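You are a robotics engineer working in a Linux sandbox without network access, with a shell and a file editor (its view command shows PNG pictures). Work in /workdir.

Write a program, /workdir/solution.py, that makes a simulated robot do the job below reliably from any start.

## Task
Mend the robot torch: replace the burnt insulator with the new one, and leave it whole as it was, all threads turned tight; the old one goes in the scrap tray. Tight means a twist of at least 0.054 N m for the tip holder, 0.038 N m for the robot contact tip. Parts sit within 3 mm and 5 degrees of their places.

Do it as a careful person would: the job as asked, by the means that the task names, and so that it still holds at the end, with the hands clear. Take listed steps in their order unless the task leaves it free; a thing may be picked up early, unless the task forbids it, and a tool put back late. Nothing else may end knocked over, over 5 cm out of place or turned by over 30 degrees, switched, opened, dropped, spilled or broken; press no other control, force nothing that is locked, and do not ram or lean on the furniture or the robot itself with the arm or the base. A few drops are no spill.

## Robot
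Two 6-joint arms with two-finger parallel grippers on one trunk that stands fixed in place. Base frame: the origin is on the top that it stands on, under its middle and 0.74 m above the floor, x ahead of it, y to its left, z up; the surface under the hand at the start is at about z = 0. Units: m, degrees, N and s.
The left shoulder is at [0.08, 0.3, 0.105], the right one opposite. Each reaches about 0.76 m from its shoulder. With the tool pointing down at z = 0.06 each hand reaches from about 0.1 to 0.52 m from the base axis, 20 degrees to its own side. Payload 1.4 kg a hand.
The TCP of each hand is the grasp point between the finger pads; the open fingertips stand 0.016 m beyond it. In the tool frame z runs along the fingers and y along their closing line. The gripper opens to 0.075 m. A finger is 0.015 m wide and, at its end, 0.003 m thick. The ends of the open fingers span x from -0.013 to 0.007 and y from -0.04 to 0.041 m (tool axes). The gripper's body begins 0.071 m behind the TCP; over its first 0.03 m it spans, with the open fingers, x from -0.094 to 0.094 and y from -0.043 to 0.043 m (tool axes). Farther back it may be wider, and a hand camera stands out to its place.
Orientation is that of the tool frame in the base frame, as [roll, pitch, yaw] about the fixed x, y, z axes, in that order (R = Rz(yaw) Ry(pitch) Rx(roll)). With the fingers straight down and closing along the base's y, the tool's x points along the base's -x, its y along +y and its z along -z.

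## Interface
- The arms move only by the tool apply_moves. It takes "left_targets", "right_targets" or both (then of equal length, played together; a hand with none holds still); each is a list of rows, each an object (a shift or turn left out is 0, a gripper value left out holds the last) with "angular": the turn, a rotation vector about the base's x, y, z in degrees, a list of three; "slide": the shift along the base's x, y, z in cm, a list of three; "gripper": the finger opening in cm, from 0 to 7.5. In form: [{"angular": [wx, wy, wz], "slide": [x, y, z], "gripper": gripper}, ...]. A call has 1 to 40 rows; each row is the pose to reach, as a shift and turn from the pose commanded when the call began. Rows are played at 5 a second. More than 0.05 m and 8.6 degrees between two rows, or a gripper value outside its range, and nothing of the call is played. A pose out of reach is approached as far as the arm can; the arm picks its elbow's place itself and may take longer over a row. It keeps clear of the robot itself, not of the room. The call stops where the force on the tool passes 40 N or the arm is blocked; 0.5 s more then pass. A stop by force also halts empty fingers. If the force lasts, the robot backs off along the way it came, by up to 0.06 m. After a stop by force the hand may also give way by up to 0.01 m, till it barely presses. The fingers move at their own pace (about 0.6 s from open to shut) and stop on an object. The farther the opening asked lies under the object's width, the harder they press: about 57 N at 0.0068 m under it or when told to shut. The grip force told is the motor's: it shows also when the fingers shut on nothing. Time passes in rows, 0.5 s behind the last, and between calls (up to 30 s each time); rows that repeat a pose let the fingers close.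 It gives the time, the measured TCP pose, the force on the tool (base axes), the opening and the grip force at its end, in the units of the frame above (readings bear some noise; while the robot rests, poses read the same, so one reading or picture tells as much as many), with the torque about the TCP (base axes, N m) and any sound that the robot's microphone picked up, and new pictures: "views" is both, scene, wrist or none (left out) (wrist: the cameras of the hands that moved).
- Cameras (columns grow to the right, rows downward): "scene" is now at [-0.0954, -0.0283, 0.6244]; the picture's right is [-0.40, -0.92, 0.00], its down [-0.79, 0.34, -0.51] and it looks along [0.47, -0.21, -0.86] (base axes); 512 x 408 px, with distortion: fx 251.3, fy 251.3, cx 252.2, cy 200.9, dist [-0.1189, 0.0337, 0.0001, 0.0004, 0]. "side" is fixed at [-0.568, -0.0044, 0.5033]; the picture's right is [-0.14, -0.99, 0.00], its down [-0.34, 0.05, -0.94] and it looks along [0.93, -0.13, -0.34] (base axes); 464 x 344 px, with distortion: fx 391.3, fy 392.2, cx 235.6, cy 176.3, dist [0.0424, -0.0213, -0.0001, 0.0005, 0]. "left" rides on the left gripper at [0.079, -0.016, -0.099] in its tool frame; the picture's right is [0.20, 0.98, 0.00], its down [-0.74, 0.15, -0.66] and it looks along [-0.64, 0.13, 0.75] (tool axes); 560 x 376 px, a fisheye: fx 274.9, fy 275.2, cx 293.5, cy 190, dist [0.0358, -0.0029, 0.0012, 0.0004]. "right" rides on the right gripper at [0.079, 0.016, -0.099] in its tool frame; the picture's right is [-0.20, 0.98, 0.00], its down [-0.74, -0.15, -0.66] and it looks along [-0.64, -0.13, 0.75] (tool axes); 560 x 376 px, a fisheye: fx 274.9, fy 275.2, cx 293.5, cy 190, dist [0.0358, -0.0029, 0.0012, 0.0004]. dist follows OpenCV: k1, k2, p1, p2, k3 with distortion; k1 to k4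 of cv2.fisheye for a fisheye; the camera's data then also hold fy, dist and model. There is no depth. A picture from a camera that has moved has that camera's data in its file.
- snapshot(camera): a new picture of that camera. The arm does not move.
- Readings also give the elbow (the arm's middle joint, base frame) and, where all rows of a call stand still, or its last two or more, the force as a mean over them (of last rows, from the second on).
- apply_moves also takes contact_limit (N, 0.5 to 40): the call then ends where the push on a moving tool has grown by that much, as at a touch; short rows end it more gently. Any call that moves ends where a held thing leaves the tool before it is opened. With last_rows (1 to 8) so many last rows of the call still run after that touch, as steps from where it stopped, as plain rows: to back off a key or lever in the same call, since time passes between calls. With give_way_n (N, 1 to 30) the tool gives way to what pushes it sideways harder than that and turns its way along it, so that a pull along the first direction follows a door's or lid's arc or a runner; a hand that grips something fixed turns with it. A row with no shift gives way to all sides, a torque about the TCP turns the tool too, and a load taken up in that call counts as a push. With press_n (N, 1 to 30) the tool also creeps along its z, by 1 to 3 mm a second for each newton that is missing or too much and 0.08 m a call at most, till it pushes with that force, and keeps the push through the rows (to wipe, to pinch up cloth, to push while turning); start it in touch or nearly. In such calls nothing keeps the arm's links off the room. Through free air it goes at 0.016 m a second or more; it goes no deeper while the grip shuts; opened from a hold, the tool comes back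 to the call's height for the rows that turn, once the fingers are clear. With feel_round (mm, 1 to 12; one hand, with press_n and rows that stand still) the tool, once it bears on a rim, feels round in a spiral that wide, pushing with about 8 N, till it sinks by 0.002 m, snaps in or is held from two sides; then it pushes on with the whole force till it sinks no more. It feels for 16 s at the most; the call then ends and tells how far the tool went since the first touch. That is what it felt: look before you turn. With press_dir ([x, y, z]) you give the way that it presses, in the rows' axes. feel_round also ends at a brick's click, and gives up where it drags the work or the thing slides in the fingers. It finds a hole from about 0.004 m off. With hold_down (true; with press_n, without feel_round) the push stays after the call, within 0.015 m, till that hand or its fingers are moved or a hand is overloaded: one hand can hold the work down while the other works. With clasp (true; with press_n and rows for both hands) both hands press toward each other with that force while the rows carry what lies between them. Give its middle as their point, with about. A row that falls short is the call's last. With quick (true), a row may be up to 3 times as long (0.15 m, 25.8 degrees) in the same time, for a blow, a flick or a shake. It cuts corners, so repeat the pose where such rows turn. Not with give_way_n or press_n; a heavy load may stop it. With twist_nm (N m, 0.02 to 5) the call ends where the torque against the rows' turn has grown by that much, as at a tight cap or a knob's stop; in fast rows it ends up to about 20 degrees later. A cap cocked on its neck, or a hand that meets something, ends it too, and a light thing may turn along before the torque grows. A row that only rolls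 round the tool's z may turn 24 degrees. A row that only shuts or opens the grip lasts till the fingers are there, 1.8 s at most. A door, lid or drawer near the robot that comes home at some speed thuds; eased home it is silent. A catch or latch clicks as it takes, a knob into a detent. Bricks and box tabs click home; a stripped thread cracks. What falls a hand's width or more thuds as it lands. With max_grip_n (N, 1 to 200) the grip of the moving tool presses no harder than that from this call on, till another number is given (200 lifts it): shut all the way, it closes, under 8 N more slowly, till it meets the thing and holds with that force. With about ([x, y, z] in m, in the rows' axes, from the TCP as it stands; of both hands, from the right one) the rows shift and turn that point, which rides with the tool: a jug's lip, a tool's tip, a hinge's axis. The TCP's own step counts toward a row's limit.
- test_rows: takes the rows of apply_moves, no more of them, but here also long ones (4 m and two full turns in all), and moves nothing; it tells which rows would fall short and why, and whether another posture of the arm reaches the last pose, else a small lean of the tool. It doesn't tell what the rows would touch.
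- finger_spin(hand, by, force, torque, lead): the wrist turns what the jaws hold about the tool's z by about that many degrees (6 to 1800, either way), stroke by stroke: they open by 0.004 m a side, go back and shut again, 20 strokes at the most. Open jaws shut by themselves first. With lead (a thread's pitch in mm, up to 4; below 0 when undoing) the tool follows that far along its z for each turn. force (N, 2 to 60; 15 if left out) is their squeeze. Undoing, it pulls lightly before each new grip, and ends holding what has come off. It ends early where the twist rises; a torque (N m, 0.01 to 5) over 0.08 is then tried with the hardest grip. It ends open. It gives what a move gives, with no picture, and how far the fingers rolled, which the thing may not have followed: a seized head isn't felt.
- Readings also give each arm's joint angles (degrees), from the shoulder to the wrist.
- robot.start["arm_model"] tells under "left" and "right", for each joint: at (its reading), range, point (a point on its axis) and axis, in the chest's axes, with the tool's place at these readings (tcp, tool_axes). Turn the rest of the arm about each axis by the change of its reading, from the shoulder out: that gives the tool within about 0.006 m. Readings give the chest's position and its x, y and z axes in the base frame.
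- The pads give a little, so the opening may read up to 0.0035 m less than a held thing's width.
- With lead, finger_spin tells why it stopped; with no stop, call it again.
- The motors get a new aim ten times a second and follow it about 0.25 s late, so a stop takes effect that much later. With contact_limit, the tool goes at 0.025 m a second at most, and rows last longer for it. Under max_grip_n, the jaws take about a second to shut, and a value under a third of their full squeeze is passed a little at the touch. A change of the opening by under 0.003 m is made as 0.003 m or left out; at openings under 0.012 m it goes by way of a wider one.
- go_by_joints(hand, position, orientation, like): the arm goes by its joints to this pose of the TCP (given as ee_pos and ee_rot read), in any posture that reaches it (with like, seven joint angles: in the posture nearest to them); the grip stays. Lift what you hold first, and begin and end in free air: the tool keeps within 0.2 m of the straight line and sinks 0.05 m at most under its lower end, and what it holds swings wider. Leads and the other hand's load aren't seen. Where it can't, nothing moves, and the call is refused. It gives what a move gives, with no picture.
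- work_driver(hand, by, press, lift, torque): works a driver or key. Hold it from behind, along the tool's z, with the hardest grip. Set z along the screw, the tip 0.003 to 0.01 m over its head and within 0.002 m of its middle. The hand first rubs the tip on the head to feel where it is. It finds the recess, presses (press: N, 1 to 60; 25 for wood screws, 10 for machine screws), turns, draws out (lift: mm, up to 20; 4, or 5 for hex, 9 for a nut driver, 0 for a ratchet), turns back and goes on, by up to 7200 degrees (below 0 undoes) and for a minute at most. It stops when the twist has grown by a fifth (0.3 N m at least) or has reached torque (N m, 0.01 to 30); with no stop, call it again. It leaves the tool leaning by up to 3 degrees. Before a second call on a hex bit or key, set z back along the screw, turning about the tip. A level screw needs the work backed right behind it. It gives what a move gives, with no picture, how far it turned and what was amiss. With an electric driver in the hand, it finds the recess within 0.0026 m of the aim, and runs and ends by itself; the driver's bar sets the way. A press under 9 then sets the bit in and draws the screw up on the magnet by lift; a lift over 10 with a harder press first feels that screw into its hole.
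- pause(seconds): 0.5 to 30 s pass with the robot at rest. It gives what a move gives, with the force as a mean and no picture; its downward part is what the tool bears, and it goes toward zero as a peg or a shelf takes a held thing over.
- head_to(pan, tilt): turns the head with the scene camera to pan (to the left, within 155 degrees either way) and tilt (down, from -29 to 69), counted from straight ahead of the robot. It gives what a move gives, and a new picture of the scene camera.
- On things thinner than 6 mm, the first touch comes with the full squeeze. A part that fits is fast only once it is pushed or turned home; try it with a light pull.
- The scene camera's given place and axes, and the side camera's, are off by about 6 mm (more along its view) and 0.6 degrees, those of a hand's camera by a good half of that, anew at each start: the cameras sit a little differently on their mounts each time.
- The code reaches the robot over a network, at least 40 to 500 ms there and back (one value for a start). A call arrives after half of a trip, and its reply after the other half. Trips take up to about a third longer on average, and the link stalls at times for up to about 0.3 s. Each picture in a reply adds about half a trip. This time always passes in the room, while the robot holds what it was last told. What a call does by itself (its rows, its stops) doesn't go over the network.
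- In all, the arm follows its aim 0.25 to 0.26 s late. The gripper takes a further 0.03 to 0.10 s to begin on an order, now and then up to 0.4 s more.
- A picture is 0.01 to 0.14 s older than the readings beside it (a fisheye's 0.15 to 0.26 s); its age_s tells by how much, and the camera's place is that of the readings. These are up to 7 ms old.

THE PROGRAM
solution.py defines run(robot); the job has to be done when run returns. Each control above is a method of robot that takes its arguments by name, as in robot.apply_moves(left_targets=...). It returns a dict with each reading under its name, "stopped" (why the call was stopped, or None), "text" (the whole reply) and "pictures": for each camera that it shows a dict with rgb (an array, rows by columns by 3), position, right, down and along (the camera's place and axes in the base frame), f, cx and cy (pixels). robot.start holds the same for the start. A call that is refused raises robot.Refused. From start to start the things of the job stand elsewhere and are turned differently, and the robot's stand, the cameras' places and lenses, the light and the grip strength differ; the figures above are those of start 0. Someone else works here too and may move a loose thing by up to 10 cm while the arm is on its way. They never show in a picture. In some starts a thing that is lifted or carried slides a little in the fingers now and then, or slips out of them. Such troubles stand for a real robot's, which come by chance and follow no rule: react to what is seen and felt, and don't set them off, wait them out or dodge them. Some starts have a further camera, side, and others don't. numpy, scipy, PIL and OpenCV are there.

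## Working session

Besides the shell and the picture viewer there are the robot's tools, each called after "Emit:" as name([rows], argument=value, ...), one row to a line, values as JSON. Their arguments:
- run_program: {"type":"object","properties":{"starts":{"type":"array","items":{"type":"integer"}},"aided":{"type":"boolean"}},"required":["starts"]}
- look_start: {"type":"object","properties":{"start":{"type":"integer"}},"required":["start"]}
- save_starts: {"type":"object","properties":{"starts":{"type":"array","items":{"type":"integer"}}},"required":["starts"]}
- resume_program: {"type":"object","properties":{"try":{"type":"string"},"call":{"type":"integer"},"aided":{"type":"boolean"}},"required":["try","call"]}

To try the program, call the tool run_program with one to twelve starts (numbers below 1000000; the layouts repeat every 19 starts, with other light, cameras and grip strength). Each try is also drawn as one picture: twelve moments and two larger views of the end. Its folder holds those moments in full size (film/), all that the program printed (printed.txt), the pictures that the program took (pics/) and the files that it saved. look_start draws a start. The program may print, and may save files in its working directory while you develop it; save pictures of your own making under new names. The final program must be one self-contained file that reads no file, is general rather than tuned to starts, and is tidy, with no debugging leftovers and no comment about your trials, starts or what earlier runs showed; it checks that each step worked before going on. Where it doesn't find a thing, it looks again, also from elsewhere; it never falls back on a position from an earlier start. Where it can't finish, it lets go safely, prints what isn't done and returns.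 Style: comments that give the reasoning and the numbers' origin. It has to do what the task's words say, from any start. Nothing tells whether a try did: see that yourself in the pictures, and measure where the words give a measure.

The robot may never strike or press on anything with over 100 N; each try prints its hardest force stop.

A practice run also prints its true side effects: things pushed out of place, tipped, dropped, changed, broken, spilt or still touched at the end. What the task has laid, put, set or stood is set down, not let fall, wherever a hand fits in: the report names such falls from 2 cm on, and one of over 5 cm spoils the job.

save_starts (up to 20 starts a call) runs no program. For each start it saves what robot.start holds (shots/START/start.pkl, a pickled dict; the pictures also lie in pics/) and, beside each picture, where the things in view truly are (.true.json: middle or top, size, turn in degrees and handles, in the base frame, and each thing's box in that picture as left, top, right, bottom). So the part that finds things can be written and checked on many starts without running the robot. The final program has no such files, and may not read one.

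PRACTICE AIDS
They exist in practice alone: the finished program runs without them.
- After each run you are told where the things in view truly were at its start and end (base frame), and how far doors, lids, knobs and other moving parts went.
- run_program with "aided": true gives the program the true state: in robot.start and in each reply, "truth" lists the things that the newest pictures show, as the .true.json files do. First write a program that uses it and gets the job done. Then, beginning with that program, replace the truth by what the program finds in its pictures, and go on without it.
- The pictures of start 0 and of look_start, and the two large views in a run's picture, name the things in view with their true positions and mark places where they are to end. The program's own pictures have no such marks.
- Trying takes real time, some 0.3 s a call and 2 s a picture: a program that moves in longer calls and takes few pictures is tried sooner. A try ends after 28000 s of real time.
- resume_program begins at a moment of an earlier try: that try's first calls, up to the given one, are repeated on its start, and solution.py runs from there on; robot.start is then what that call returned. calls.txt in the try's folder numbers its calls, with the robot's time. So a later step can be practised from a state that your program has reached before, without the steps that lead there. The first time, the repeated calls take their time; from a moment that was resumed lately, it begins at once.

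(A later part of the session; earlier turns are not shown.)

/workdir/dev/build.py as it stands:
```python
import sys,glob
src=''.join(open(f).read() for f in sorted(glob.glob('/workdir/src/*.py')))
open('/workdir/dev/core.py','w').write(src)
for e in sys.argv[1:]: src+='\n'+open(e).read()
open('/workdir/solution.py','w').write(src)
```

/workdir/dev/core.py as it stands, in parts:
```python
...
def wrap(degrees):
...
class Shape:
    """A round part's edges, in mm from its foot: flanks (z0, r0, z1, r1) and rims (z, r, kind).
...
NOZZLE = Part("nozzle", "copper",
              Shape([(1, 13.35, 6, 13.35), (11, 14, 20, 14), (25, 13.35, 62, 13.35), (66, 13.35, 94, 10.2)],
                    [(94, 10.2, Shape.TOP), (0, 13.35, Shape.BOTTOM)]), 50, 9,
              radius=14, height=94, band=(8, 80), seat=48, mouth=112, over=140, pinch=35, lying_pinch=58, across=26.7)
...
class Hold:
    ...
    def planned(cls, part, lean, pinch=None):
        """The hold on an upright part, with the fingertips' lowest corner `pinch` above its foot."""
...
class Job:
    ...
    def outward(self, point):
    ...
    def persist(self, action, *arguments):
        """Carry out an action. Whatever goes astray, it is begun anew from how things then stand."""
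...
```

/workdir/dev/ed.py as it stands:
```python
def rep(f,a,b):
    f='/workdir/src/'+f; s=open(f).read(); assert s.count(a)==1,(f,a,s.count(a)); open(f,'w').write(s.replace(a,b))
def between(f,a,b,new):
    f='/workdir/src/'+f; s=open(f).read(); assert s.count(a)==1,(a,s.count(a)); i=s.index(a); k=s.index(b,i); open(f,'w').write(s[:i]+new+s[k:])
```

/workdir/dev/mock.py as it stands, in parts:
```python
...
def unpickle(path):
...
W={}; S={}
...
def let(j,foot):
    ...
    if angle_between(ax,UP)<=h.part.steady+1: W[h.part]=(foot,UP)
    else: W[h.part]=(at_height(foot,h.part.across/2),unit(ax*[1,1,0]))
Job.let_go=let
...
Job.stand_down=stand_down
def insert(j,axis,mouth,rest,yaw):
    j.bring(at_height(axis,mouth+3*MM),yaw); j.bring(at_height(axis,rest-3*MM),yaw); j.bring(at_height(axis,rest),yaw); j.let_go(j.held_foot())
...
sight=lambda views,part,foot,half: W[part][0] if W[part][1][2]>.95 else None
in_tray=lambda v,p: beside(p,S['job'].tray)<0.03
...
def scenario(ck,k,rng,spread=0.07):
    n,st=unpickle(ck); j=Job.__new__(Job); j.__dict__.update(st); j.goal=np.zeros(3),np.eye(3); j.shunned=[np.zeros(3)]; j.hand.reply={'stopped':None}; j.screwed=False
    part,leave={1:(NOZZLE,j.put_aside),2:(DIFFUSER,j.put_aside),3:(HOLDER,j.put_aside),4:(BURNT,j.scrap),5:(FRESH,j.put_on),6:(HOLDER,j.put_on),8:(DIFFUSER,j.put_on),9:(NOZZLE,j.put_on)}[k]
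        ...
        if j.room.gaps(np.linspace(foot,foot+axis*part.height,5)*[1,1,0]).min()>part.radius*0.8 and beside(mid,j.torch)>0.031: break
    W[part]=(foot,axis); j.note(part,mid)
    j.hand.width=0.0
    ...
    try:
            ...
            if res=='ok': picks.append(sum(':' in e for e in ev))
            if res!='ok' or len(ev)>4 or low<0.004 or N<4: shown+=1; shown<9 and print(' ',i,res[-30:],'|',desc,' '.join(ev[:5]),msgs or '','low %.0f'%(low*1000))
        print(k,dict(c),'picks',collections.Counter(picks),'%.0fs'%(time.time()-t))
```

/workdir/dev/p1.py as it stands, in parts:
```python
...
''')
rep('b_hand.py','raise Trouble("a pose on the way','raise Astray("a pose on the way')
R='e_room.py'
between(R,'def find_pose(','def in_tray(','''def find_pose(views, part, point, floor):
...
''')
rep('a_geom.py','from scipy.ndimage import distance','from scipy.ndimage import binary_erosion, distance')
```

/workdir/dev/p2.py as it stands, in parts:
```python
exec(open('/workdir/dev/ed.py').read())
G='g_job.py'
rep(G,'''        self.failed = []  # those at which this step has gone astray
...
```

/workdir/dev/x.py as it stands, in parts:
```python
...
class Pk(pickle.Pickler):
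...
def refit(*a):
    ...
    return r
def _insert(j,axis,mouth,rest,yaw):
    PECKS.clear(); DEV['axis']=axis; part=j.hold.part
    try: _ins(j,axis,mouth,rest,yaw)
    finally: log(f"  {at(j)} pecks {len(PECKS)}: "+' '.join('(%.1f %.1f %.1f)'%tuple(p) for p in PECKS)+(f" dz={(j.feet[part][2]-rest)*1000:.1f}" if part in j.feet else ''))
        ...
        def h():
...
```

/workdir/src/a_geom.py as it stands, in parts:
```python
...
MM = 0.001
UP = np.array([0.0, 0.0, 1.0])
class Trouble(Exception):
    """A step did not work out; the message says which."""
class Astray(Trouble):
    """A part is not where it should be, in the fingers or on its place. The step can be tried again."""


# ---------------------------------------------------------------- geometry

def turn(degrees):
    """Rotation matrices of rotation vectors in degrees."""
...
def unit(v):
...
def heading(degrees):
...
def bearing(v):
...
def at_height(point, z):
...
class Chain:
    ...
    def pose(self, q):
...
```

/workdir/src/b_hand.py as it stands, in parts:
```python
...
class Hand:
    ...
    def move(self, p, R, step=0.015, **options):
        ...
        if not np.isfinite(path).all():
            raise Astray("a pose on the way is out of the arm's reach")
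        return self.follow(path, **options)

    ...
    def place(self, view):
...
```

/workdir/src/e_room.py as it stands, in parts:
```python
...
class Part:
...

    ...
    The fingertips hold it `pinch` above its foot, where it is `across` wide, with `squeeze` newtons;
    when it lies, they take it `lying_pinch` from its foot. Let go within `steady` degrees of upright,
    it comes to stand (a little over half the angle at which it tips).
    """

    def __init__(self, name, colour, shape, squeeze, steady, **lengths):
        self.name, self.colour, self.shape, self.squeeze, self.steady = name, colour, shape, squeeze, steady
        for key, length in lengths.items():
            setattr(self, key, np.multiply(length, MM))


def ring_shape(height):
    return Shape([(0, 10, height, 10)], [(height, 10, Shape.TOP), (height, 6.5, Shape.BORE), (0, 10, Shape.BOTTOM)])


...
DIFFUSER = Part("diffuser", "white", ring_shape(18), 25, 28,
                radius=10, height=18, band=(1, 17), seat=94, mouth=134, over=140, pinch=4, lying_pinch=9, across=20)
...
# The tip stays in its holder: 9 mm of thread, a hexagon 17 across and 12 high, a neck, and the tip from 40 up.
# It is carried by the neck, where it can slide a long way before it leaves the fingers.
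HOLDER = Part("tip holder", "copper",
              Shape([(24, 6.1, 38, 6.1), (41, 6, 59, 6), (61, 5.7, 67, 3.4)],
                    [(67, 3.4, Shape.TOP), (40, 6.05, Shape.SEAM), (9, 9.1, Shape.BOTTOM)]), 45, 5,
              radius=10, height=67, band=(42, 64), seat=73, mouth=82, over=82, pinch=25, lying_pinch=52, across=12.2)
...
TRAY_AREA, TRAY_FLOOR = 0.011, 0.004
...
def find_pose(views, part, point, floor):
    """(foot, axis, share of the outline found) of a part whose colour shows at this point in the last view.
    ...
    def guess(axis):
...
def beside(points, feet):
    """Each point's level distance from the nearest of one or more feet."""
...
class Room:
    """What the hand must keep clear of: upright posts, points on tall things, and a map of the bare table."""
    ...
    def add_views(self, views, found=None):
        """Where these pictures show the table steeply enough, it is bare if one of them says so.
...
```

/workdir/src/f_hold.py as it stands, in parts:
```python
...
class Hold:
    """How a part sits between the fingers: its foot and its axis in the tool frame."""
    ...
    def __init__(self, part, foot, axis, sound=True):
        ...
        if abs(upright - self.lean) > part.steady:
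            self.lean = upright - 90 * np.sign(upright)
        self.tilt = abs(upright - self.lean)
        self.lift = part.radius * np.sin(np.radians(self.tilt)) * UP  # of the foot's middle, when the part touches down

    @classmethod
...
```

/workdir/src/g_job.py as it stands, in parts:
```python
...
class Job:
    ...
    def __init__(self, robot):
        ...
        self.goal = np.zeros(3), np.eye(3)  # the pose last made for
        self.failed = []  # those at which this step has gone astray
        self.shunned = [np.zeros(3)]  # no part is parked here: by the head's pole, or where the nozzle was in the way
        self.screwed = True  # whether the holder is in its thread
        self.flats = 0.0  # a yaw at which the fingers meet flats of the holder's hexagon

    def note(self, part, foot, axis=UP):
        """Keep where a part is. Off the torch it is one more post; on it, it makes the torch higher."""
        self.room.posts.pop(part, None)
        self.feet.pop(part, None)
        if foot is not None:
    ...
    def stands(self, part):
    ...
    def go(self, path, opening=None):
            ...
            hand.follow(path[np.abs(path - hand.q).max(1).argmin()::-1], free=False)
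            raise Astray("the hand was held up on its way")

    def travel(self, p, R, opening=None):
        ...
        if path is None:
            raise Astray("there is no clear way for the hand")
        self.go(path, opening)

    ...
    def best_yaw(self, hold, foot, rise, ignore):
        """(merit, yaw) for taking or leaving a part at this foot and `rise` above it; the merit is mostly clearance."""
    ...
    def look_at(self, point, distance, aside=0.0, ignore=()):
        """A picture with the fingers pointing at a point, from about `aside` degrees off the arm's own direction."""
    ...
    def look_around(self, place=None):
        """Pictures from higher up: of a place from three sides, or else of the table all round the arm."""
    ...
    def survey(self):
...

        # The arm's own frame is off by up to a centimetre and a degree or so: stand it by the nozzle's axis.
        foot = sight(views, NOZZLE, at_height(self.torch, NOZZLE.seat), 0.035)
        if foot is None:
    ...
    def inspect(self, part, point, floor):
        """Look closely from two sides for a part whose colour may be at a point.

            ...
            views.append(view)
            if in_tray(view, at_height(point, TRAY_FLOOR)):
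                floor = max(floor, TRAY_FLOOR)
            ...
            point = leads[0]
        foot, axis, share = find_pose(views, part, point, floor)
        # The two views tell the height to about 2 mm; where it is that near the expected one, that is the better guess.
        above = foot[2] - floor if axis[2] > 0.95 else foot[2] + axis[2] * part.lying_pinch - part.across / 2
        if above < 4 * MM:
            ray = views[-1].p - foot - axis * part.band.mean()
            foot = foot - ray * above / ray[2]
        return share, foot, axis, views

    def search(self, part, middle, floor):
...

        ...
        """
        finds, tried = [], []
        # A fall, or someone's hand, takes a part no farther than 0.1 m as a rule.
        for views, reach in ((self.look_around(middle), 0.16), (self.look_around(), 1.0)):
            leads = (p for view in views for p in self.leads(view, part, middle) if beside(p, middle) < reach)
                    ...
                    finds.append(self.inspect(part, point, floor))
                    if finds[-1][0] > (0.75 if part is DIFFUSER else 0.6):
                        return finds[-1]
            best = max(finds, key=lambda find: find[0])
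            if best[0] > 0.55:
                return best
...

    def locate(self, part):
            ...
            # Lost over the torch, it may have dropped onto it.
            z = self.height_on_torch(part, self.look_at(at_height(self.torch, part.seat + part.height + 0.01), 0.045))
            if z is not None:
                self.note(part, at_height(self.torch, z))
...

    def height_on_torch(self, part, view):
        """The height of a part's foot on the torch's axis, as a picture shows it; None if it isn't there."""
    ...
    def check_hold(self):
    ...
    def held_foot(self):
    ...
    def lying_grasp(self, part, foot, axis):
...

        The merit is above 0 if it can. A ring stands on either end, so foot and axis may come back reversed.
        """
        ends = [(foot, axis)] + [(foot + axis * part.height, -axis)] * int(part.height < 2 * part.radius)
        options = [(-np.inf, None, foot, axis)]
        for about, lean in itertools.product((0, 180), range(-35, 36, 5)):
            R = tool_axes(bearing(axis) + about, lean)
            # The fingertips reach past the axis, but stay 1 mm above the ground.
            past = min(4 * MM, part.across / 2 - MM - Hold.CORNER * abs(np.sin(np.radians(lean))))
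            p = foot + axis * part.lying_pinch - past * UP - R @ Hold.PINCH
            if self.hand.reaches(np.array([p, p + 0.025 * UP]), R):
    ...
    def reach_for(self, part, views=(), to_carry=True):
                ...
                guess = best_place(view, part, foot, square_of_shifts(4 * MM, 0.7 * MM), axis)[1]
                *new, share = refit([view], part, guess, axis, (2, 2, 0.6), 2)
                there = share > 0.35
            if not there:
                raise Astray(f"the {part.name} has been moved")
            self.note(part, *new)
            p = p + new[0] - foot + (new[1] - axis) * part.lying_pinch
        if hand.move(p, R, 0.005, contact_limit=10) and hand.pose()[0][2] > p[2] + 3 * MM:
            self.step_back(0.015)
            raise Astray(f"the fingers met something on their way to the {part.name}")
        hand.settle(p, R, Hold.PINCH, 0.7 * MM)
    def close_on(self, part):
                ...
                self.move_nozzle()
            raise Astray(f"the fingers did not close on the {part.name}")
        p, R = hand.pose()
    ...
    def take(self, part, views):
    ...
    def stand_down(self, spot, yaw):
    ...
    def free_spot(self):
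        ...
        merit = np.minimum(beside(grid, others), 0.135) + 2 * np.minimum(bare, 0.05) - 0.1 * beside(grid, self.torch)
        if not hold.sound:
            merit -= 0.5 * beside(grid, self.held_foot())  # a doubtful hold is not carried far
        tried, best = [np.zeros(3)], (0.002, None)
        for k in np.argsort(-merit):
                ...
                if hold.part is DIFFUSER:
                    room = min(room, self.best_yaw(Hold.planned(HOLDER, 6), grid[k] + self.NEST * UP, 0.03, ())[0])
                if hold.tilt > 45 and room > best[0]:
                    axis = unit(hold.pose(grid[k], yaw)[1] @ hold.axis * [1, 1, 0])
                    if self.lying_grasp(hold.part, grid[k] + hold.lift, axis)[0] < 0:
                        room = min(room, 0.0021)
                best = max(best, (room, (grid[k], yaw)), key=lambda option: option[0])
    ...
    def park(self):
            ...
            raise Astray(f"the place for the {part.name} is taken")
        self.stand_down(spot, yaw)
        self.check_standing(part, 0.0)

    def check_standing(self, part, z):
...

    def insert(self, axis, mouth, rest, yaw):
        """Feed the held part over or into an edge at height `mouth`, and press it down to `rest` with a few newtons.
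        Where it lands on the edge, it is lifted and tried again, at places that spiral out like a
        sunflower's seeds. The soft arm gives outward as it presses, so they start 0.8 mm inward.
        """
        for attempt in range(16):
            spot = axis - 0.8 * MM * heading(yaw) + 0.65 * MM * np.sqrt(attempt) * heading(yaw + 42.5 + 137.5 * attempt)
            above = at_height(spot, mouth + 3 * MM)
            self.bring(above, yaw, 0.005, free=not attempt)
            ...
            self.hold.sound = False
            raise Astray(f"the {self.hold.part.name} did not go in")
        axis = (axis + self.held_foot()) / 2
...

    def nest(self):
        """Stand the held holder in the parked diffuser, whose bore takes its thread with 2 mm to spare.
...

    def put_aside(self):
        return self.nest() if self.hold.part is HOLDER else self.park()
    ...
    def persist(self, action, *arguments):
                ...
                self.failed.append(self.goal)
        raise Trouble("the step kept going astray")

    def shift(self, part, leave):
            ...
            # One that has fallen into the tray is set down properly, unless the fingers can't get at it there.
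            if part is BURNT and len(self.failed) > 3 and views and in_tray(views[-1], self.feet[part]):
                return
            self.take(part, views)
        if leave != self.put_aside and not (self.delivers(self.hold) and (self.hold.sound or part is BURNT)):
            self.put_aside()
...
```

```bash
cd /workdir && cp -r src src_026 && cat > dev/p3.py <<'EOF'
exec(open('/workdir/dev/ed.py').read())
rep('a_geom.py','''    """A part is not where it should be, in the fingers or on its place. The step can be tried again."""
''','''    """A part is not where it should be, in the fingers or on its place. The step can be tried again."""


class Blocked(Astray):
    """The hand could not do its work in the pose chosen, so the next try prefers another."""
''')
rep('b_hand.py','raise Astray("a pose on the way','raise Blocked("a pose on the way')
g='g_job.py'
for m in ('"the hand was held up','"there is no clear way','f"the fingers met something','f"the fingers did not close on the {part','f"the {self.hold.part.name} did not go in'):
    rep(g,'raise Astray('+m,'raise Blocked('+m)
rep(g,'''        self.failed = []  # those at which this step has gone astray
''','''        self.failed = []  # those at which this step was blocked
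        self.tries = 0  # how often it has gone astray
''')
between(g,'        self.failed = []\n        for _ in range(14):','        raise Trouble("the step kept','''        self.failed = []
        for self.tries in range(20):
            try:
                return action(*arguments)
            except Astray as trouble:
                print(f"Trying again: {trouble}.")
                if isinstance(trouble, Blocked):
                    self.failed.append(self.goal)
''')
rep(g,'len(self.failed) > 3 and','self.tries > 3 and')

# ---- lying parts: slope and height
rep('e_room.py','''    when it lies, they take it `lying_pinch` from its foot. Let go within `steady` degrees of upright,
    it comes to stand (a little over half the angle at which it tips).
    """

    def __init__(self, name, colour, shape, squeeze, steady, **lengths):
        self.name, self.colour, self.shape, self.squeeze, self.steady = name, colour, shape, squeeze, steady
        for key, length in lengths.items():
            setattr(self, key, np.multiply(length, MM))
''','''    when it lies, they take it `lying_pinch` from its foot, and its axis rises by `slope`. Let go within
    `steady` degrees of upright, it comes to stand (a little over half the angle at which it tips).
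    """

    def __init__(self, name, colour, shape, squeeze, steady, slope=0.0, **lengths):
        self.name, self.colour, self.shape = name, colour, shape
        self.squeeze, self.steady, self.slope = squeeze, steady, slope
        for key, length in lengths.items():
            setattr(self, key, np.multiply(length, MM))

    def levelled(self, foot, axis):
        """A fit tells a lying part's slope to about 3 degrees; near the slope on a table, that is the better guess."""
        new = unit(heading(bearing(axis)) + self.slope * UP) if abs(axis[2] - self.slope) < 0.1 else axis
        return foot + (axis - new) * self.lying_pinch, new
''')
rep('e_room.py','''(9, 9.1, Shape.BOTTOM)]), 45, 5,''','''(9, 9.1, Shape.BOTTOM)]), 45, 7, -0.06,''')
rep('e_room.py','''# It is carried by the neck, where it can slide a long way before it leaves the fingers.
''','''# It is carried by the neck, where it can slide a long way before it leaves the fingers, and stood in the diffuser.
''')
between(g,'            if in_tray(view, at_height(point, TRAY_FLOOR)):','            foot = sight(','''            ground = TRAY_FLOOR * in_tray(view, at_height(point, TRAY_FLOOR))
            floor = max(floor, ground)
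''')
between(g,'        foot, axis, share = find_pose(views','            ray = views[-1].p','''        foot, axis, share = find_pose(views, part, point, floor)
        foot, axis = part.levelled(foot, axis)
        # The two views tell the height to 2 mm, at worst 6. Only near the torch is there a low plate to rest on.
        above = foot[2] - floor if axis[2] > 0.95 else foot[2] + axis[2] * part.lying_pinch - part.across / 2 - ground
        if above < (4 if beside(foot, self.torch) < Room.CLAMP_REACH else 8) * MM:
''')
rep(g,'''                *new, share = refit([view], part, guess, axis, (2, 2, 0.6), 2)
                there = share > 0.35
''','''                *new, share = refit([view], part, guess, axis, (2, 2, 0.6), 2)
                new, there = part.levelled(*new), share > 0.35
''')

# ---- search bars, and the look at the torch
rep(g,'''        for views, reach in ((self.look_around(middle), 0.16), (self.look_around(), 1.0)):''',
'''        for views, reach, doubt in ((self.look_around(middle), 0.16, 0.15), (self.look_around(), 1.0, 0.05)):''')
rep(g,'''        finds, tried = [], []
''','''        finds, tried, white = [], [], part is DIFFUSER
''')
rep(g,'(0.75 if part is DIFFUSER else 0.6)','0.6 + 0.15 * white')
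rep(g,'if best[0] > 0.55:','if best[0] > 0.55 + doubt * white:')
rep(g,'''            z = self.height_on_torch(part, self.look_at(at_height(self.torch, part.seat + part.height + 0.01), 0.045))
''','''            top = at_height(self.torch, part.seat + part.height + 0.01)
            z = self.height_on_torch(part, self.look_at(top, 0.045, 0, ("torch",)))
''')

# ---- laying down
rep('f_hold.py','''            self.lean = upright - 90 * np.sign(upright)
        self.tilt = abs(upright - self.lean)
        self.lift = part.radius * np.sin(np.radians(self.tilt)) * UP  # of the foot's middle, when the part touches down
''','''            self.lean = float(np.clip(upright - 90 * np.sign(upright), -28, 33))
        self.tilt = abs(upright - self.lean)
        # The height of the foot's middle when the part touches down.
        tilt = np.radians(self.tilt)
        self.lift = (part.radius * np.sin(tilt) + part.height * max(-np.cos(tilt), 0.0)) * UP
''')

# ---- another pinch on a long lying part
rep(g,'''        The merit is above 0 if it can. A ring stands on either end, so foot and axis may come back reversed.
        """
        ends = [(foot, axis)] + [(foot + axis * part.height, -axis)] * int(part.height < 2 * part.radius)
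        options = [(-np.inf, None, foot, axis)]
        for about, lean in itertools.product((0, 180), range(-35, 36, 5)):''','''        The merit is above 0 if it can. A ring stands on either end, so foot and axis may come back reversed.
        A long part that is hemmed in can also be taken nearer its foot, and laid down elsewhere.
        """
        ring = part.height < 2 * part.radius
        ends = [(foot, axis)] + [(foot + axis * part.height, -axis)] * int(ring)
        pinches = [part.lying_pinch] + [part.pinch + 5 * MM] * int(not ring)
        options = [(-np.inf, None, foot, axis)]
        for pinch, about, lean in itertools.product(pinches, (0, 180), range(-35, 36, 5)):''')
rep(g,'p = foot + axis * part.lying_pinch - past * UP - R @ Hold.PINCH','p = foot + axis * pinch - past * UP - R @ Hold.PINCH')
rep(g,'''            p = p + new[0] - foot + (new[1] - axis) * part.lying_pinch''','''            p = p + new[0] - foot + (new[1] - axis) * ((p + R @ Hold.PINCH - foot) @ axis)''')

# ---- the nest
rep(g,'''        sunflower's seeds. The soft arm gives outward as it presses, so they start 0.8 mm inward.
        """
        for attempt in range(16):
            spot = axis - 0.8 * MM * heading(yaw) + 0.65 * MM * np.sqrt(attempt) * heading(yaw + 42.5 + 137.5 * attempt)
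''','''        sunflower's seeds, `stride` apart. The soft arm gives outward as it presses, so they start 0.8 mm inward.
        """
        for attempt in range(16):
            spot = axis - 0.8 * MM * heading(yaw) + stride * np.sqrt(attempt) * heading(yaw + 42.5 + 137.5 * attempt)
''')
rep(g,'def insert(self, axis, mouth, rest, yaw):','def insert(self, axis, mouth, rest, yaw, stride=0.65 * MM):')
between(g,'    def nest(self):','    def put_aside','''    def find_nest(self):
        """Look where the diffuser stands. With a holder taken from the table, the camera hardly sees it."""
        last = self.feet[DIFFUSER]
        share, foot, axis, _ = self.inspect(DIFFUSER, last + DIFFUSER.band.mean() * UP, 0.0)
        self.nest_seen = share > 0.7
        self.note(DIFFUSER, *((foot, axis) if self.nest_seen else (last,)))

    def nest(self):
        """Stand the held holder in the parked diffuser, whose bore takes its thread with 2 mm to spare.

        It can just stand by itself too, which will do where the diffuser is not at hand.
        """
        foot, blind = self.feet[DIFFUSER], abs(self.hold.lean) > 40
        room, yaw = self.best_yaw(self.hold, foot + self.NEST * UP, 0.035, (DIFFUSER,))
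        if room < 0 or self.hold.tilt > 45 or not self.stands(DIFFUSER) or (blind and not self.nest_seen):
            return self.park()
        self.travel(*self.hold.pose(foot + (DIFFUSER.height + 0.02) * UP, yaw))
        view = self.check_hold()
        foot = foot if blind else sight([view], DIFFUSER, foot, 8 * MM)
        if foot is None:
            self.room.add_views([view])
            return self.park()
        self.note(DIFFUSER, foot)
        # A doubtful hold may be wrong by 5 mm at the foot.
        self.insert(foot, foot[2] + DIFFUSER.height, foot[2] + self.NEST, yaw, (0.65 if self.hold.sound else 1.6) * MM)
        self.check_standing(HOLDER, foot[2] + self.NEST)

''')
rep(g,'''        self.screwed = True  # whether''','''        self.nest_seen = False  # whether the parked diffuser was where it is noted, when last looked for
        self.screwed = True  # whether''')
rep(g,'''                return
            self.take(part, views)''','''                return
            if part is HOLDER and not self.stands(part):
                self.find_nest()
            self.take(part, views)''')
rep(g,'''        if not hold.sound:
            merit -= 0.5''','''        merit -= np.maximum(0.21 - beside(grid, base), 0.0)  # close to its base, the arm has few poses
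        if not hold.sound:
            merit -= 0.5''')
EOF
python3 dev/p3.py && sed -i 's/def _insert(j,axis,mouth,rest,yaw):/def _insert(j,axis,mouth,rest,yaw,*a):/; s/try: _ins(j,axis,mouth,rest,yaw)/try: _ins(j,axis,mouth,rest,yaw,*a)/' dev/x.py && sed -i 's/^def insert(j,axis,mouth,rest,yaw):/def insert(j,axis,mouth,rest,yaw,stride=0):\n    S["ev"].append("in")/; s/j.screwed=False$/j.screwed=False; j.nest_seen=False/' dev/mock.py && python3 dev/build.py dev/x.py dev/drop.py && (timeout 500 python3 dev/mock.py 3 48 > /tmp/m3.txt 2>&1 & timeout 500 python3 dev/mock.py 6 48 > /tmp/m6.txt 2>&1; wait; cat /tmp/m3.txt /tmp/m6.txt)
```

```text
3 {'ok': 48} picks Counter({2: 32, 1: 15, 3: 1}) 46s
  0 ok | start0 tip holder r=0.31 gap=26 dir=-88 tip:10/90@0.31 tip:60/5@0.40 in tip:-5/0@0.17 in  low 18
  1 ok | start12 tip holder r=0.36 gap=23 dir=-99 tip:-28/92@0.37 tip:60/5@0.40 in tip:-5/0@0.35 in  low 17
  4 ok | start23456 tip holder r=0.40 gap=41 dir=-15 tip:0/90@0.36 tip:60/0@0.40 in tip:-5/0@0.31 in  low 17
  6 ok | start4512 tip holder r=0.28 gap=39 dir=-41 tip:0/90@0.25 tip:60/0@0.21 in tip:-5/0@0.31 in  low 17
  8 ok | start8888 tip holder r=0.39 gap=80 dir=-98 tip:-0/90@0.39 tip:60/0@0.40 in tip:-5/0@0.32 in  low 17
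  9 ok | start0 tip holder r=0.16 gap=86 dir=48 tip:-0/90@0.14 tip:50/5@0.19 in tip:-5/0@0.17 in  low 7
  10 ok | start12 tip holder r=0.40 gap=58 dir=37 tip:0/90@0.37 tip:60/0@0.40 in tip:-5/0@0.35 in  low 17
  15 ok | start4512 tip holder r=0.25 gap=35 dir=87 tip:-5/90@0.25 tip:60/0@0.22 in tip:-5/0@0.31 in  low 17
6 {'ok': 47, 'the step kept going astray': 1} picks Counter({3: 28, 2: 16, 4: 3}) 75s
```

```bash
cd /workdir && sed -i "s/if res!='ok' or len(ev)>4 or low<0.004 or N<4:/c['nested']+=sum(e=='in' for e in ev)-(k>4)\n            if res!='ok' or sum(':' in e for e in ev)>3+(k>4) or low<0.004 or N<4:/; s/' '.join(ev\[:5\])/' '.join(ev[:7])/" dev/mock.py && (timeout 550 python3 dev/mock.py 3 144 > /tmp/m3.txt 2>&1 & timeout 550 python3 dev/mock.py 6 144 > /tmp/m6.txt 2>&1; wait; cat /tmp/m3.txt /tmp/m6.txt)
```

```text
  50 ok | start12 tip holder r=0.24 gap=30 dir=-130 noz:10/0@0.18 tip:25/90@0.27 tip:-0/90@0.28 tip:60/5@0.28 in {'the nozzle stood too close to the tip holder.': 1} low 18
  88 the step kept going astray | start13 tip holder r=0.22 gap=32 dir=-15 tip:0/90@0.19 tip:-0/90@0.39 tip:-0/90@0.39 tip:-0/90@0.39 tip:-0/90@0.39 tip:-0/90@0.39 tip:-0/90@0.39  low 48
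  90 the step kept going astray | start23456 tip holder r=0.26 gap=23 dir=41 tip:-28/92@0.23 tip:-0/90@0.17 tip:-0/90@0.17 tip:-0/90@0.17 tip:-0/90@0.17 tip:-0/90@0.17 tip:-0/90@0.17  low 17
3 {'ok': 142, 'nested': 110, 'the step kept going astray': 2} picks Counter({2: 95, 1: 41, 3: 5, 4: 1}) 184s
  40 the step kept going astray | start23456 tip holder r=0.22 gap=69 dir=-12 tip:10/90@0.18 tip:-0/90@0.19 tip:-0/90@0.19 tip:-0/90@0.19 tip:-0/90@0.19 tip:-0/90@0.19 tip:-0/90@0.19  low 46
  121 the step kept going astray | start23456 tip holder r=0.18 gap=97 dir=-32 tip:-0/90@0.15 tip:-0/90@0.19 tip:-0/90@0.19 tip:-0/90@0.19 tip:-0/90@0.19 tip:-0/90@0.19 tip:-0/90@0.19  low 48
6 {'ok': 142, 'nested': 97, 'the step kept going astray': 2} picks Counter({3: 102, 2: 35, 4: 5}) 232s
```

```bash
cd /workdir && cat > dev/dbg1.py <<'EOF'
import sys; sys.argv=['x']; __name__='m'
exec(open('/workdir/dev/mock.py').read())
_lg=Job.lying_grasp; L=[]
def lg(j,part,foot,axis):
    r=_lg(j,part,foot,axis); L.append(f"   lg r={beside(foot,j.hand.chain.foot):.3f} b={wrap(j.outward(foot)-j.outward(j.torch)):.0f} dir={wrap(bearing(axis)-j.outward(foot)):.0f} z={foot[2]*1000:.1f} merit={r[0]*1000:.1f} {'plan' if j.hold else 'PICK'}"); return r
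Job.lying_grasp=lg
for k,i in ((3,88),(3,90),(6,40)):
    L.clear(); cks=sorted(glob.glob(f'runs/023_*/{k}.ck'))
    r=scenario(cks[i%len(cks)],k,np.random.default_rng(i*10+k)); print(r[0],r[1]); print('\n'.join(L[-6:]))
EOF
python3 dev/dbg1.py
```

```text
the step kept going astray start13 tip holder r=0.22 gap=32 dir=-15
   lg r=0.386 b=6 dir=-105 z=6.1 merit=-0.5 PICK
   lg r=0.386 b=6 dir=-105 z=10.0 merit=1.1 plan
   lg r=0.386 b=6 dir=-105 z=6.1 merit=-0.5 PICK
   lg r=0.386 b=6 dir=-105 z=10.0 merit=1.1 plan
   lg r=0.386 b=6 dir=-105 z=6.1 merit=-0.5 PICK
   lg r=0.386 b=6 dir=-105 z=10.0 merit=1.1 plan
the step kept going astray start23456 tip holder r=0.26 gap=23 dir=41
   lg r=0.170 b=33 dir=90 z=6.1 merit=-0.5 PICK
   lg r=0.170 b=33 dir=90 z=10.0 merit=0.6 plan
   lg r=0.170 b=33 dir=90 z=6.1 merit=-0.5 PICK
   lg r=0.170 b=33 dir=90 z=10.0 merit=0.6 plan
   lg r=0.170 b=33 dir=90 z=6.1 merit=-0.5 PICK
   lg r=0.170 b=33 dir=90 z=10.0 merit=0.6 plan
the step kept going astray start23456 tip holder r=0.22 gap=69 dir=-12
   lg r=0.194 b=-18 dir=90 z=6.1 merit=-0.5 PICK
   lg r=0.194 b=-18 dir=90 z=10.0 merit=0.7 plan
   lg r=0.194 b=-18 dir=90 z=6.1 merit=-0.5 PICK
   lg r=0.194 b=-18 dir=90 z=10.0 merit=0.7 plan
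   lg r=0.194 b=-18 dir=90 z=6.1 merit=-0.5 PICK
   lg r=0.194 b=-18 dir=90 z=10.0 merit=0.7 plan
```

```bash
cd /workdir && cat > dev/p4.py <<'EOF'
exec(open('/workdir/dev/ed.py').read())
g='g_job.py'
between('e_room.py','    def levelled(','\n\ndef ring_shape','''    def lying(self, foot, axis):
        """Foot and axis when it lies on the table, at this place and in this direction."""
        axis = unit(heading(bearing(axis)) + self.slope * UP)
        return at_height(foot, self.across / 2 - axis[2] * self.lying_pinch), axis

    def levelled(self, foot, axis):
        """A fit tells a lying part's slope to about 3 degrees; near the slope on a table, that is the better guess."""
        new = self.lying(foot, axis)[1] if abs(axis[2] - self.slope) < 0.1 else axis
        return foot + (axis - new) * self.lying_pinch, new
''')
rep(g,'''                    axis = unit(hold.pose(grid[k], yaw)[1] @ hold.axis * [1, 1, 0])
                    if self.lying_grasp(hold.part, grid[k] + hold.lift, axis)[0] < 0:
''','''                    lie = hold.part.lying(grid[k], hold.pose(grid[k], yaw)[1] @ hold.axis)
                    if self.lying_grasp(hold.part, *lie)[0] < 0.5 * MM:
''')
rep(g,'''        self.stand_down(spot, yaw)
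        self.check_standing(part, 0.0)
''','''        if self.hold.tilt > 45:
            self.shunned.append(spot)  # should it have to be laid down again, this place was no good
        self.stand_down(spot, yaw)
        self.check_standing(part, 0.0)
''')
rep(g,'''# no part is parked here: by the head's pole, or where the nozzle was in the way''','''# no part is parked here: by the head's pole, or at places that proved bad''')
s=open('/workdir/dev/mock.py').read()
s=s.replace("W[h.part]=(at_height(foot,h.part.across/2),unit(ax*[1,1,0]))","W[h.part]=h.part.lying(foot,ax)").replace("    W[part]=(foot,axis); j.note","    W[part]=(foot,axis) if axis is UP else part.lying(foot,axis); j.note")
open('/workdir/dev/mock.py','w').write(s)
EOF
python3 dev/p4.py && python3 dev/build.py dev/x.py dev/drop.py && (timeout 550 python3 dev/mock.py 3 144 > /tmp/m3.txt 2>&1 & timeout 550 python3 dev/mock.py 6 144 > /tmp/m6.txt 2>&1; wait; cat /tmp/m3.txt /tmp/m6.txt)
```

```text
3 {'ok': 144, 'nested': 124} picks Counter({2: 103, 1: 30, 3: 11}) 270s
6 {'ok': 144, 'nested': 112} picks Counter({3: 114, 2: 26, 4: 4}) 297s
```

```bash
cd /workdir && cat > dev/dbg2.py <<'EOF'
import sys; sys.argv=['x']; __name__='m'
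exec(open('/workdir/dev/mock.py').read())
for ck in sorted(glob.glob('runs/02[36]_*/1.ck')):
    n,st=unpickle(ck); j=Job.__new__(Job); j.__dict__.update(st); j.goal=np.zeros(3),np.eye(3); j.shunned=[np.zeros(3)]; j.hand.reply={'stopped':None}; j.screwed=False; j.nest_seen=False
    W.clear(); W.update({p:(f,j.axes[p]) for p,f in j.feet.items()}); S.update(job=j,part=NOZZLE,ev=[],low=1,rows=0); t=time.time()
    j.persist(j.shift,NOZZLE,j.put_aside); S['part']=DIFFUSER; j.persist(j.shift,DIFFUSER,j.put_aside)
    f=j.feet[DIFFUSER]
    print(ck[5:-5],'noz r=%.2f'%beside(j.feet[NOZZLE],j.hand.chain.foot),'dif r=%.2f'%beside(f,j.hand.chain.foot),'apart %.2f'%beside(f,j.feet[NOZZLE]),[ '%.0f'%(1000*j.best_yaw(Hold.planned(HOLDER,l,48*MM),f+j.NEST*UP,0.035,(DIFFUSER,))[0]) for l in (6,58,-52)],'%.1fs'%(time.time()-t))
EOF
python3 dev/dbg2.py
```

```text
023_start0 noz r=0.40 dif r=0.33 apart 0.18 ['20', '19', '1'] 0.5s
023_start10 noz r=0.29 dif r=0.31 apart 0.28 ['20', '20', '18'] 0.5s
023_start12 noz r=0.40 dif r=0.29 apart 0.14 ['20', '19', '1'] 0.5s
023_start123457 noz r=0.37 dif r=0.37 apart 0.27 ['20', '19', '18'] 0.5s
023_start13 noz r=0.36 dif r=0.39 apart 0.14 ['19', '-22', '-2'] 0.4s
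023_start17 noz r=0.24 dif r=0.35 apart 0.30 ['20', '20', '18'] 0.5s
023_start23456 noz r=0.29 dif r=0.31 apart 0.28 ['20', '20', '18'] 0.5s
023_start3307 noz r=0.37 dif r=0.35 apart 0.28 ['19', '5', '9'] 0.5s
023_start4512 noz r=0.40 dif r=0.22 apart 0.27 ['20', '19', '15'] 0.5s
023_start7013 noz r=0.37 dif r=0.25 apart 0.26 ['20', '20', '18'] 0.5s
023_start8 noz r=0.36 dif r=0.36 apart 0.22 ['20', '18', '18'] 0.4s
023_start8888 noz r=0.39 dif r=0.39 apart 0.14 ['20', '3', '14'] 0.5s
026_start1 noz r=0.37 dif r=0.35 apart 0.28 ['19', '1', '8'] 0.5s
026_start11 noz r=0.22 dif r=0.39 apart 0.27 ['20', '3', '8'] 0.4s
026_start14 noz r=0.37 dif r=0.37 apart 0.27 ['20', '19', '18'] 0.5s
026_start15 noz r=0.39 dif r=0.39 apart 0.14 ['20', '3', '10'] 0.5s
026_start16 noz r=0.23 dif r=0.34 apart 0.25 ['20', '18', '18'] 0.5s
026_start18 noz r=0.30 dif r=0.30 apart 0.27 ['20', '13', '18'] 0.4s
026_start2 noz r=0.37 dif r=0.27 apart 0.26 ['20', '20', '18'] 0.4s
026_start3 noz r=0.24 dif r=0.37 apart 0.14 ['20', '19', '18'] 0.4s
026_start5 noz r=0.35 dif r=0.22 apart 0.14 ['20', '19', '18'] 0.4s
026_start6 noz r=0.28 dif r=0.21 apart 0.16 ['20', '19', '1'] 0.4s
026_start7 noz r=0.40 dif r=0.22 apart 0.25 ['20', '19', '18'] 0.5s
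026_start9 noz r=0.40 dif r=0.22 apart 0.27 ['20', '19', '11'] 0.5s
```

```bash
cd /workdir && cat > dev/p5.py <<'EOF'
exec(open('/workdir/dev/ed.py').read())
g='g_job.py'
between(g,'        merit -= np.maximum(0.21','        tried, best = ','''        if not hold.sound:
            # A doubtful hold is not carried far. The part may topple, and close to its base the arm has few poses.
            merit -= 0.5 * beside(grid, self.held_foot()) + np.maximum(0.22 - beside(grid, base), 0.0)
''')
rep(g,'''                    room = min(room, self.best_yaw(Hold.planned(HOLDER, 6), grid[k] + self.NEST * UP, 0.03, ())[0])
''','''                    # The holder is to be stood in it; if possible, also one that had to be picked up from the table.
                    plain, leant = (self.best_yaw(holding, grid[k] + self.NEST * UP, 0.035, ())[0]
                                    for holding in (Hold.planned(HOLDER, 6), Hold.planned(HOLDER, 58, 48 * MM)))
                    room = min(room, plain, max(leant + 0.003, 0.006))
''')
EOF
python3 dev/p5.py && python3 dev/build.py dev/x.py dev/drop.py && python3 dev/dbg2.py
```

```text
023_start0 noz r=0.40 dif r=0.33 apart 0.15 ['20', '19', '1'] 0.5s
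023_start10 noz r=0.29 dif r=0.31 apart 0.28 ['20', '20', '18'] 0.4s
023_start12 noz r=0.18 dif r=0.40 apart 0.23 ['20', '19', '18'] 0.5s
023_start123457 noz r=0.37 dif r=0.37 apart 0.27 ['20', '19', '18'] 0.5s
023_start13 noz r=0.17 dif r=0.39 apart 0.27 ['19', '8', '17'] 0.5s
023_start17 noz r=0.19 dif r=0.35 apart 0.27 ['20', '20', '18'] 0.5s
023_start23456 noz r=0.29 dif r=0.31 apart 0.28 ['20', '20', '18'] 0.4s
023_start3307 noz r=0.37 dif r=0.37 apart 0.29 ['18', '18', '18'] 0.5s
023_start4512 noz r=0.21 dif r=0.39 apart 0.27 ['20', '18', '9'] 0.5s
023_start7013 noz r=0.37 dif r=0.25 apart 0.26 ['20', '20', '18'] 0.4s
023_start8 noz r=0.36 dif r=0.36 apart 0.22 ['20', '18', '18'] 0.4s
023_start8888 noz r=0.39 dif r=0.18 apart 0.27 ['19', '19', '18'] 0.4s
026_start1 noz r=0.37 dif r=0.24 apart 0.14 ['20', '13', '18'] 0.5s
026_start11 noz r=0.22 dif r=0.40 apart 0.27 ['20', '12', '18'] 0.4s
026_start14 noz r=0.37 dif r=0.37 apart 0.27 ['20', '19', '18'] 0.4s
026_start15 noz r=0.39 dif r=0.18 apart 0.23 ['19', '19', '18'] 0.4s
026_start16 noz r=0.23 dif r=0.34 apart 0.25 ['20', '18', '18'] 0.5s
026_start18 noz r=0.18 dif r=0.30 apart 0.23 ['20', '13', '18'] 0.5s
026_start2 noz r=0.37 dif r=0.19 apart 0.27 ['20', '19', '18'] 0.4s
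026_start3 noz r=0.21 dif r=0.28 apart 0.16 ['20', '20', '18'] 0.4s
026_start5 noz r=0.19 dif r=0.19 apart 0.18 ['20', '19', '18'] 0.4s
026_start6 noz r=0.28 dif r=0.19 apart 0.15 ['20', '19', '13'] 0.4s
026_start7 noz r=0.17 dif r=0.40 apart 0.23 ['20', '6', '18'] 0.7s
026_start9 noz r=0.19 dif r=0.40 apart 0.27 ['19', '6', '5'] 0.4s
```

```bash
cd /workdir && echo "DEV.update(among=[3,6],count=2,seed=1)" > dev/e7.py && python3 dev/build.py dev/x.py dev/drop.py dev/e7.py && python3 -m pyflakes dev/core.py 2>&1 | head
```

```text
python3.13: No module named pyflakes
```

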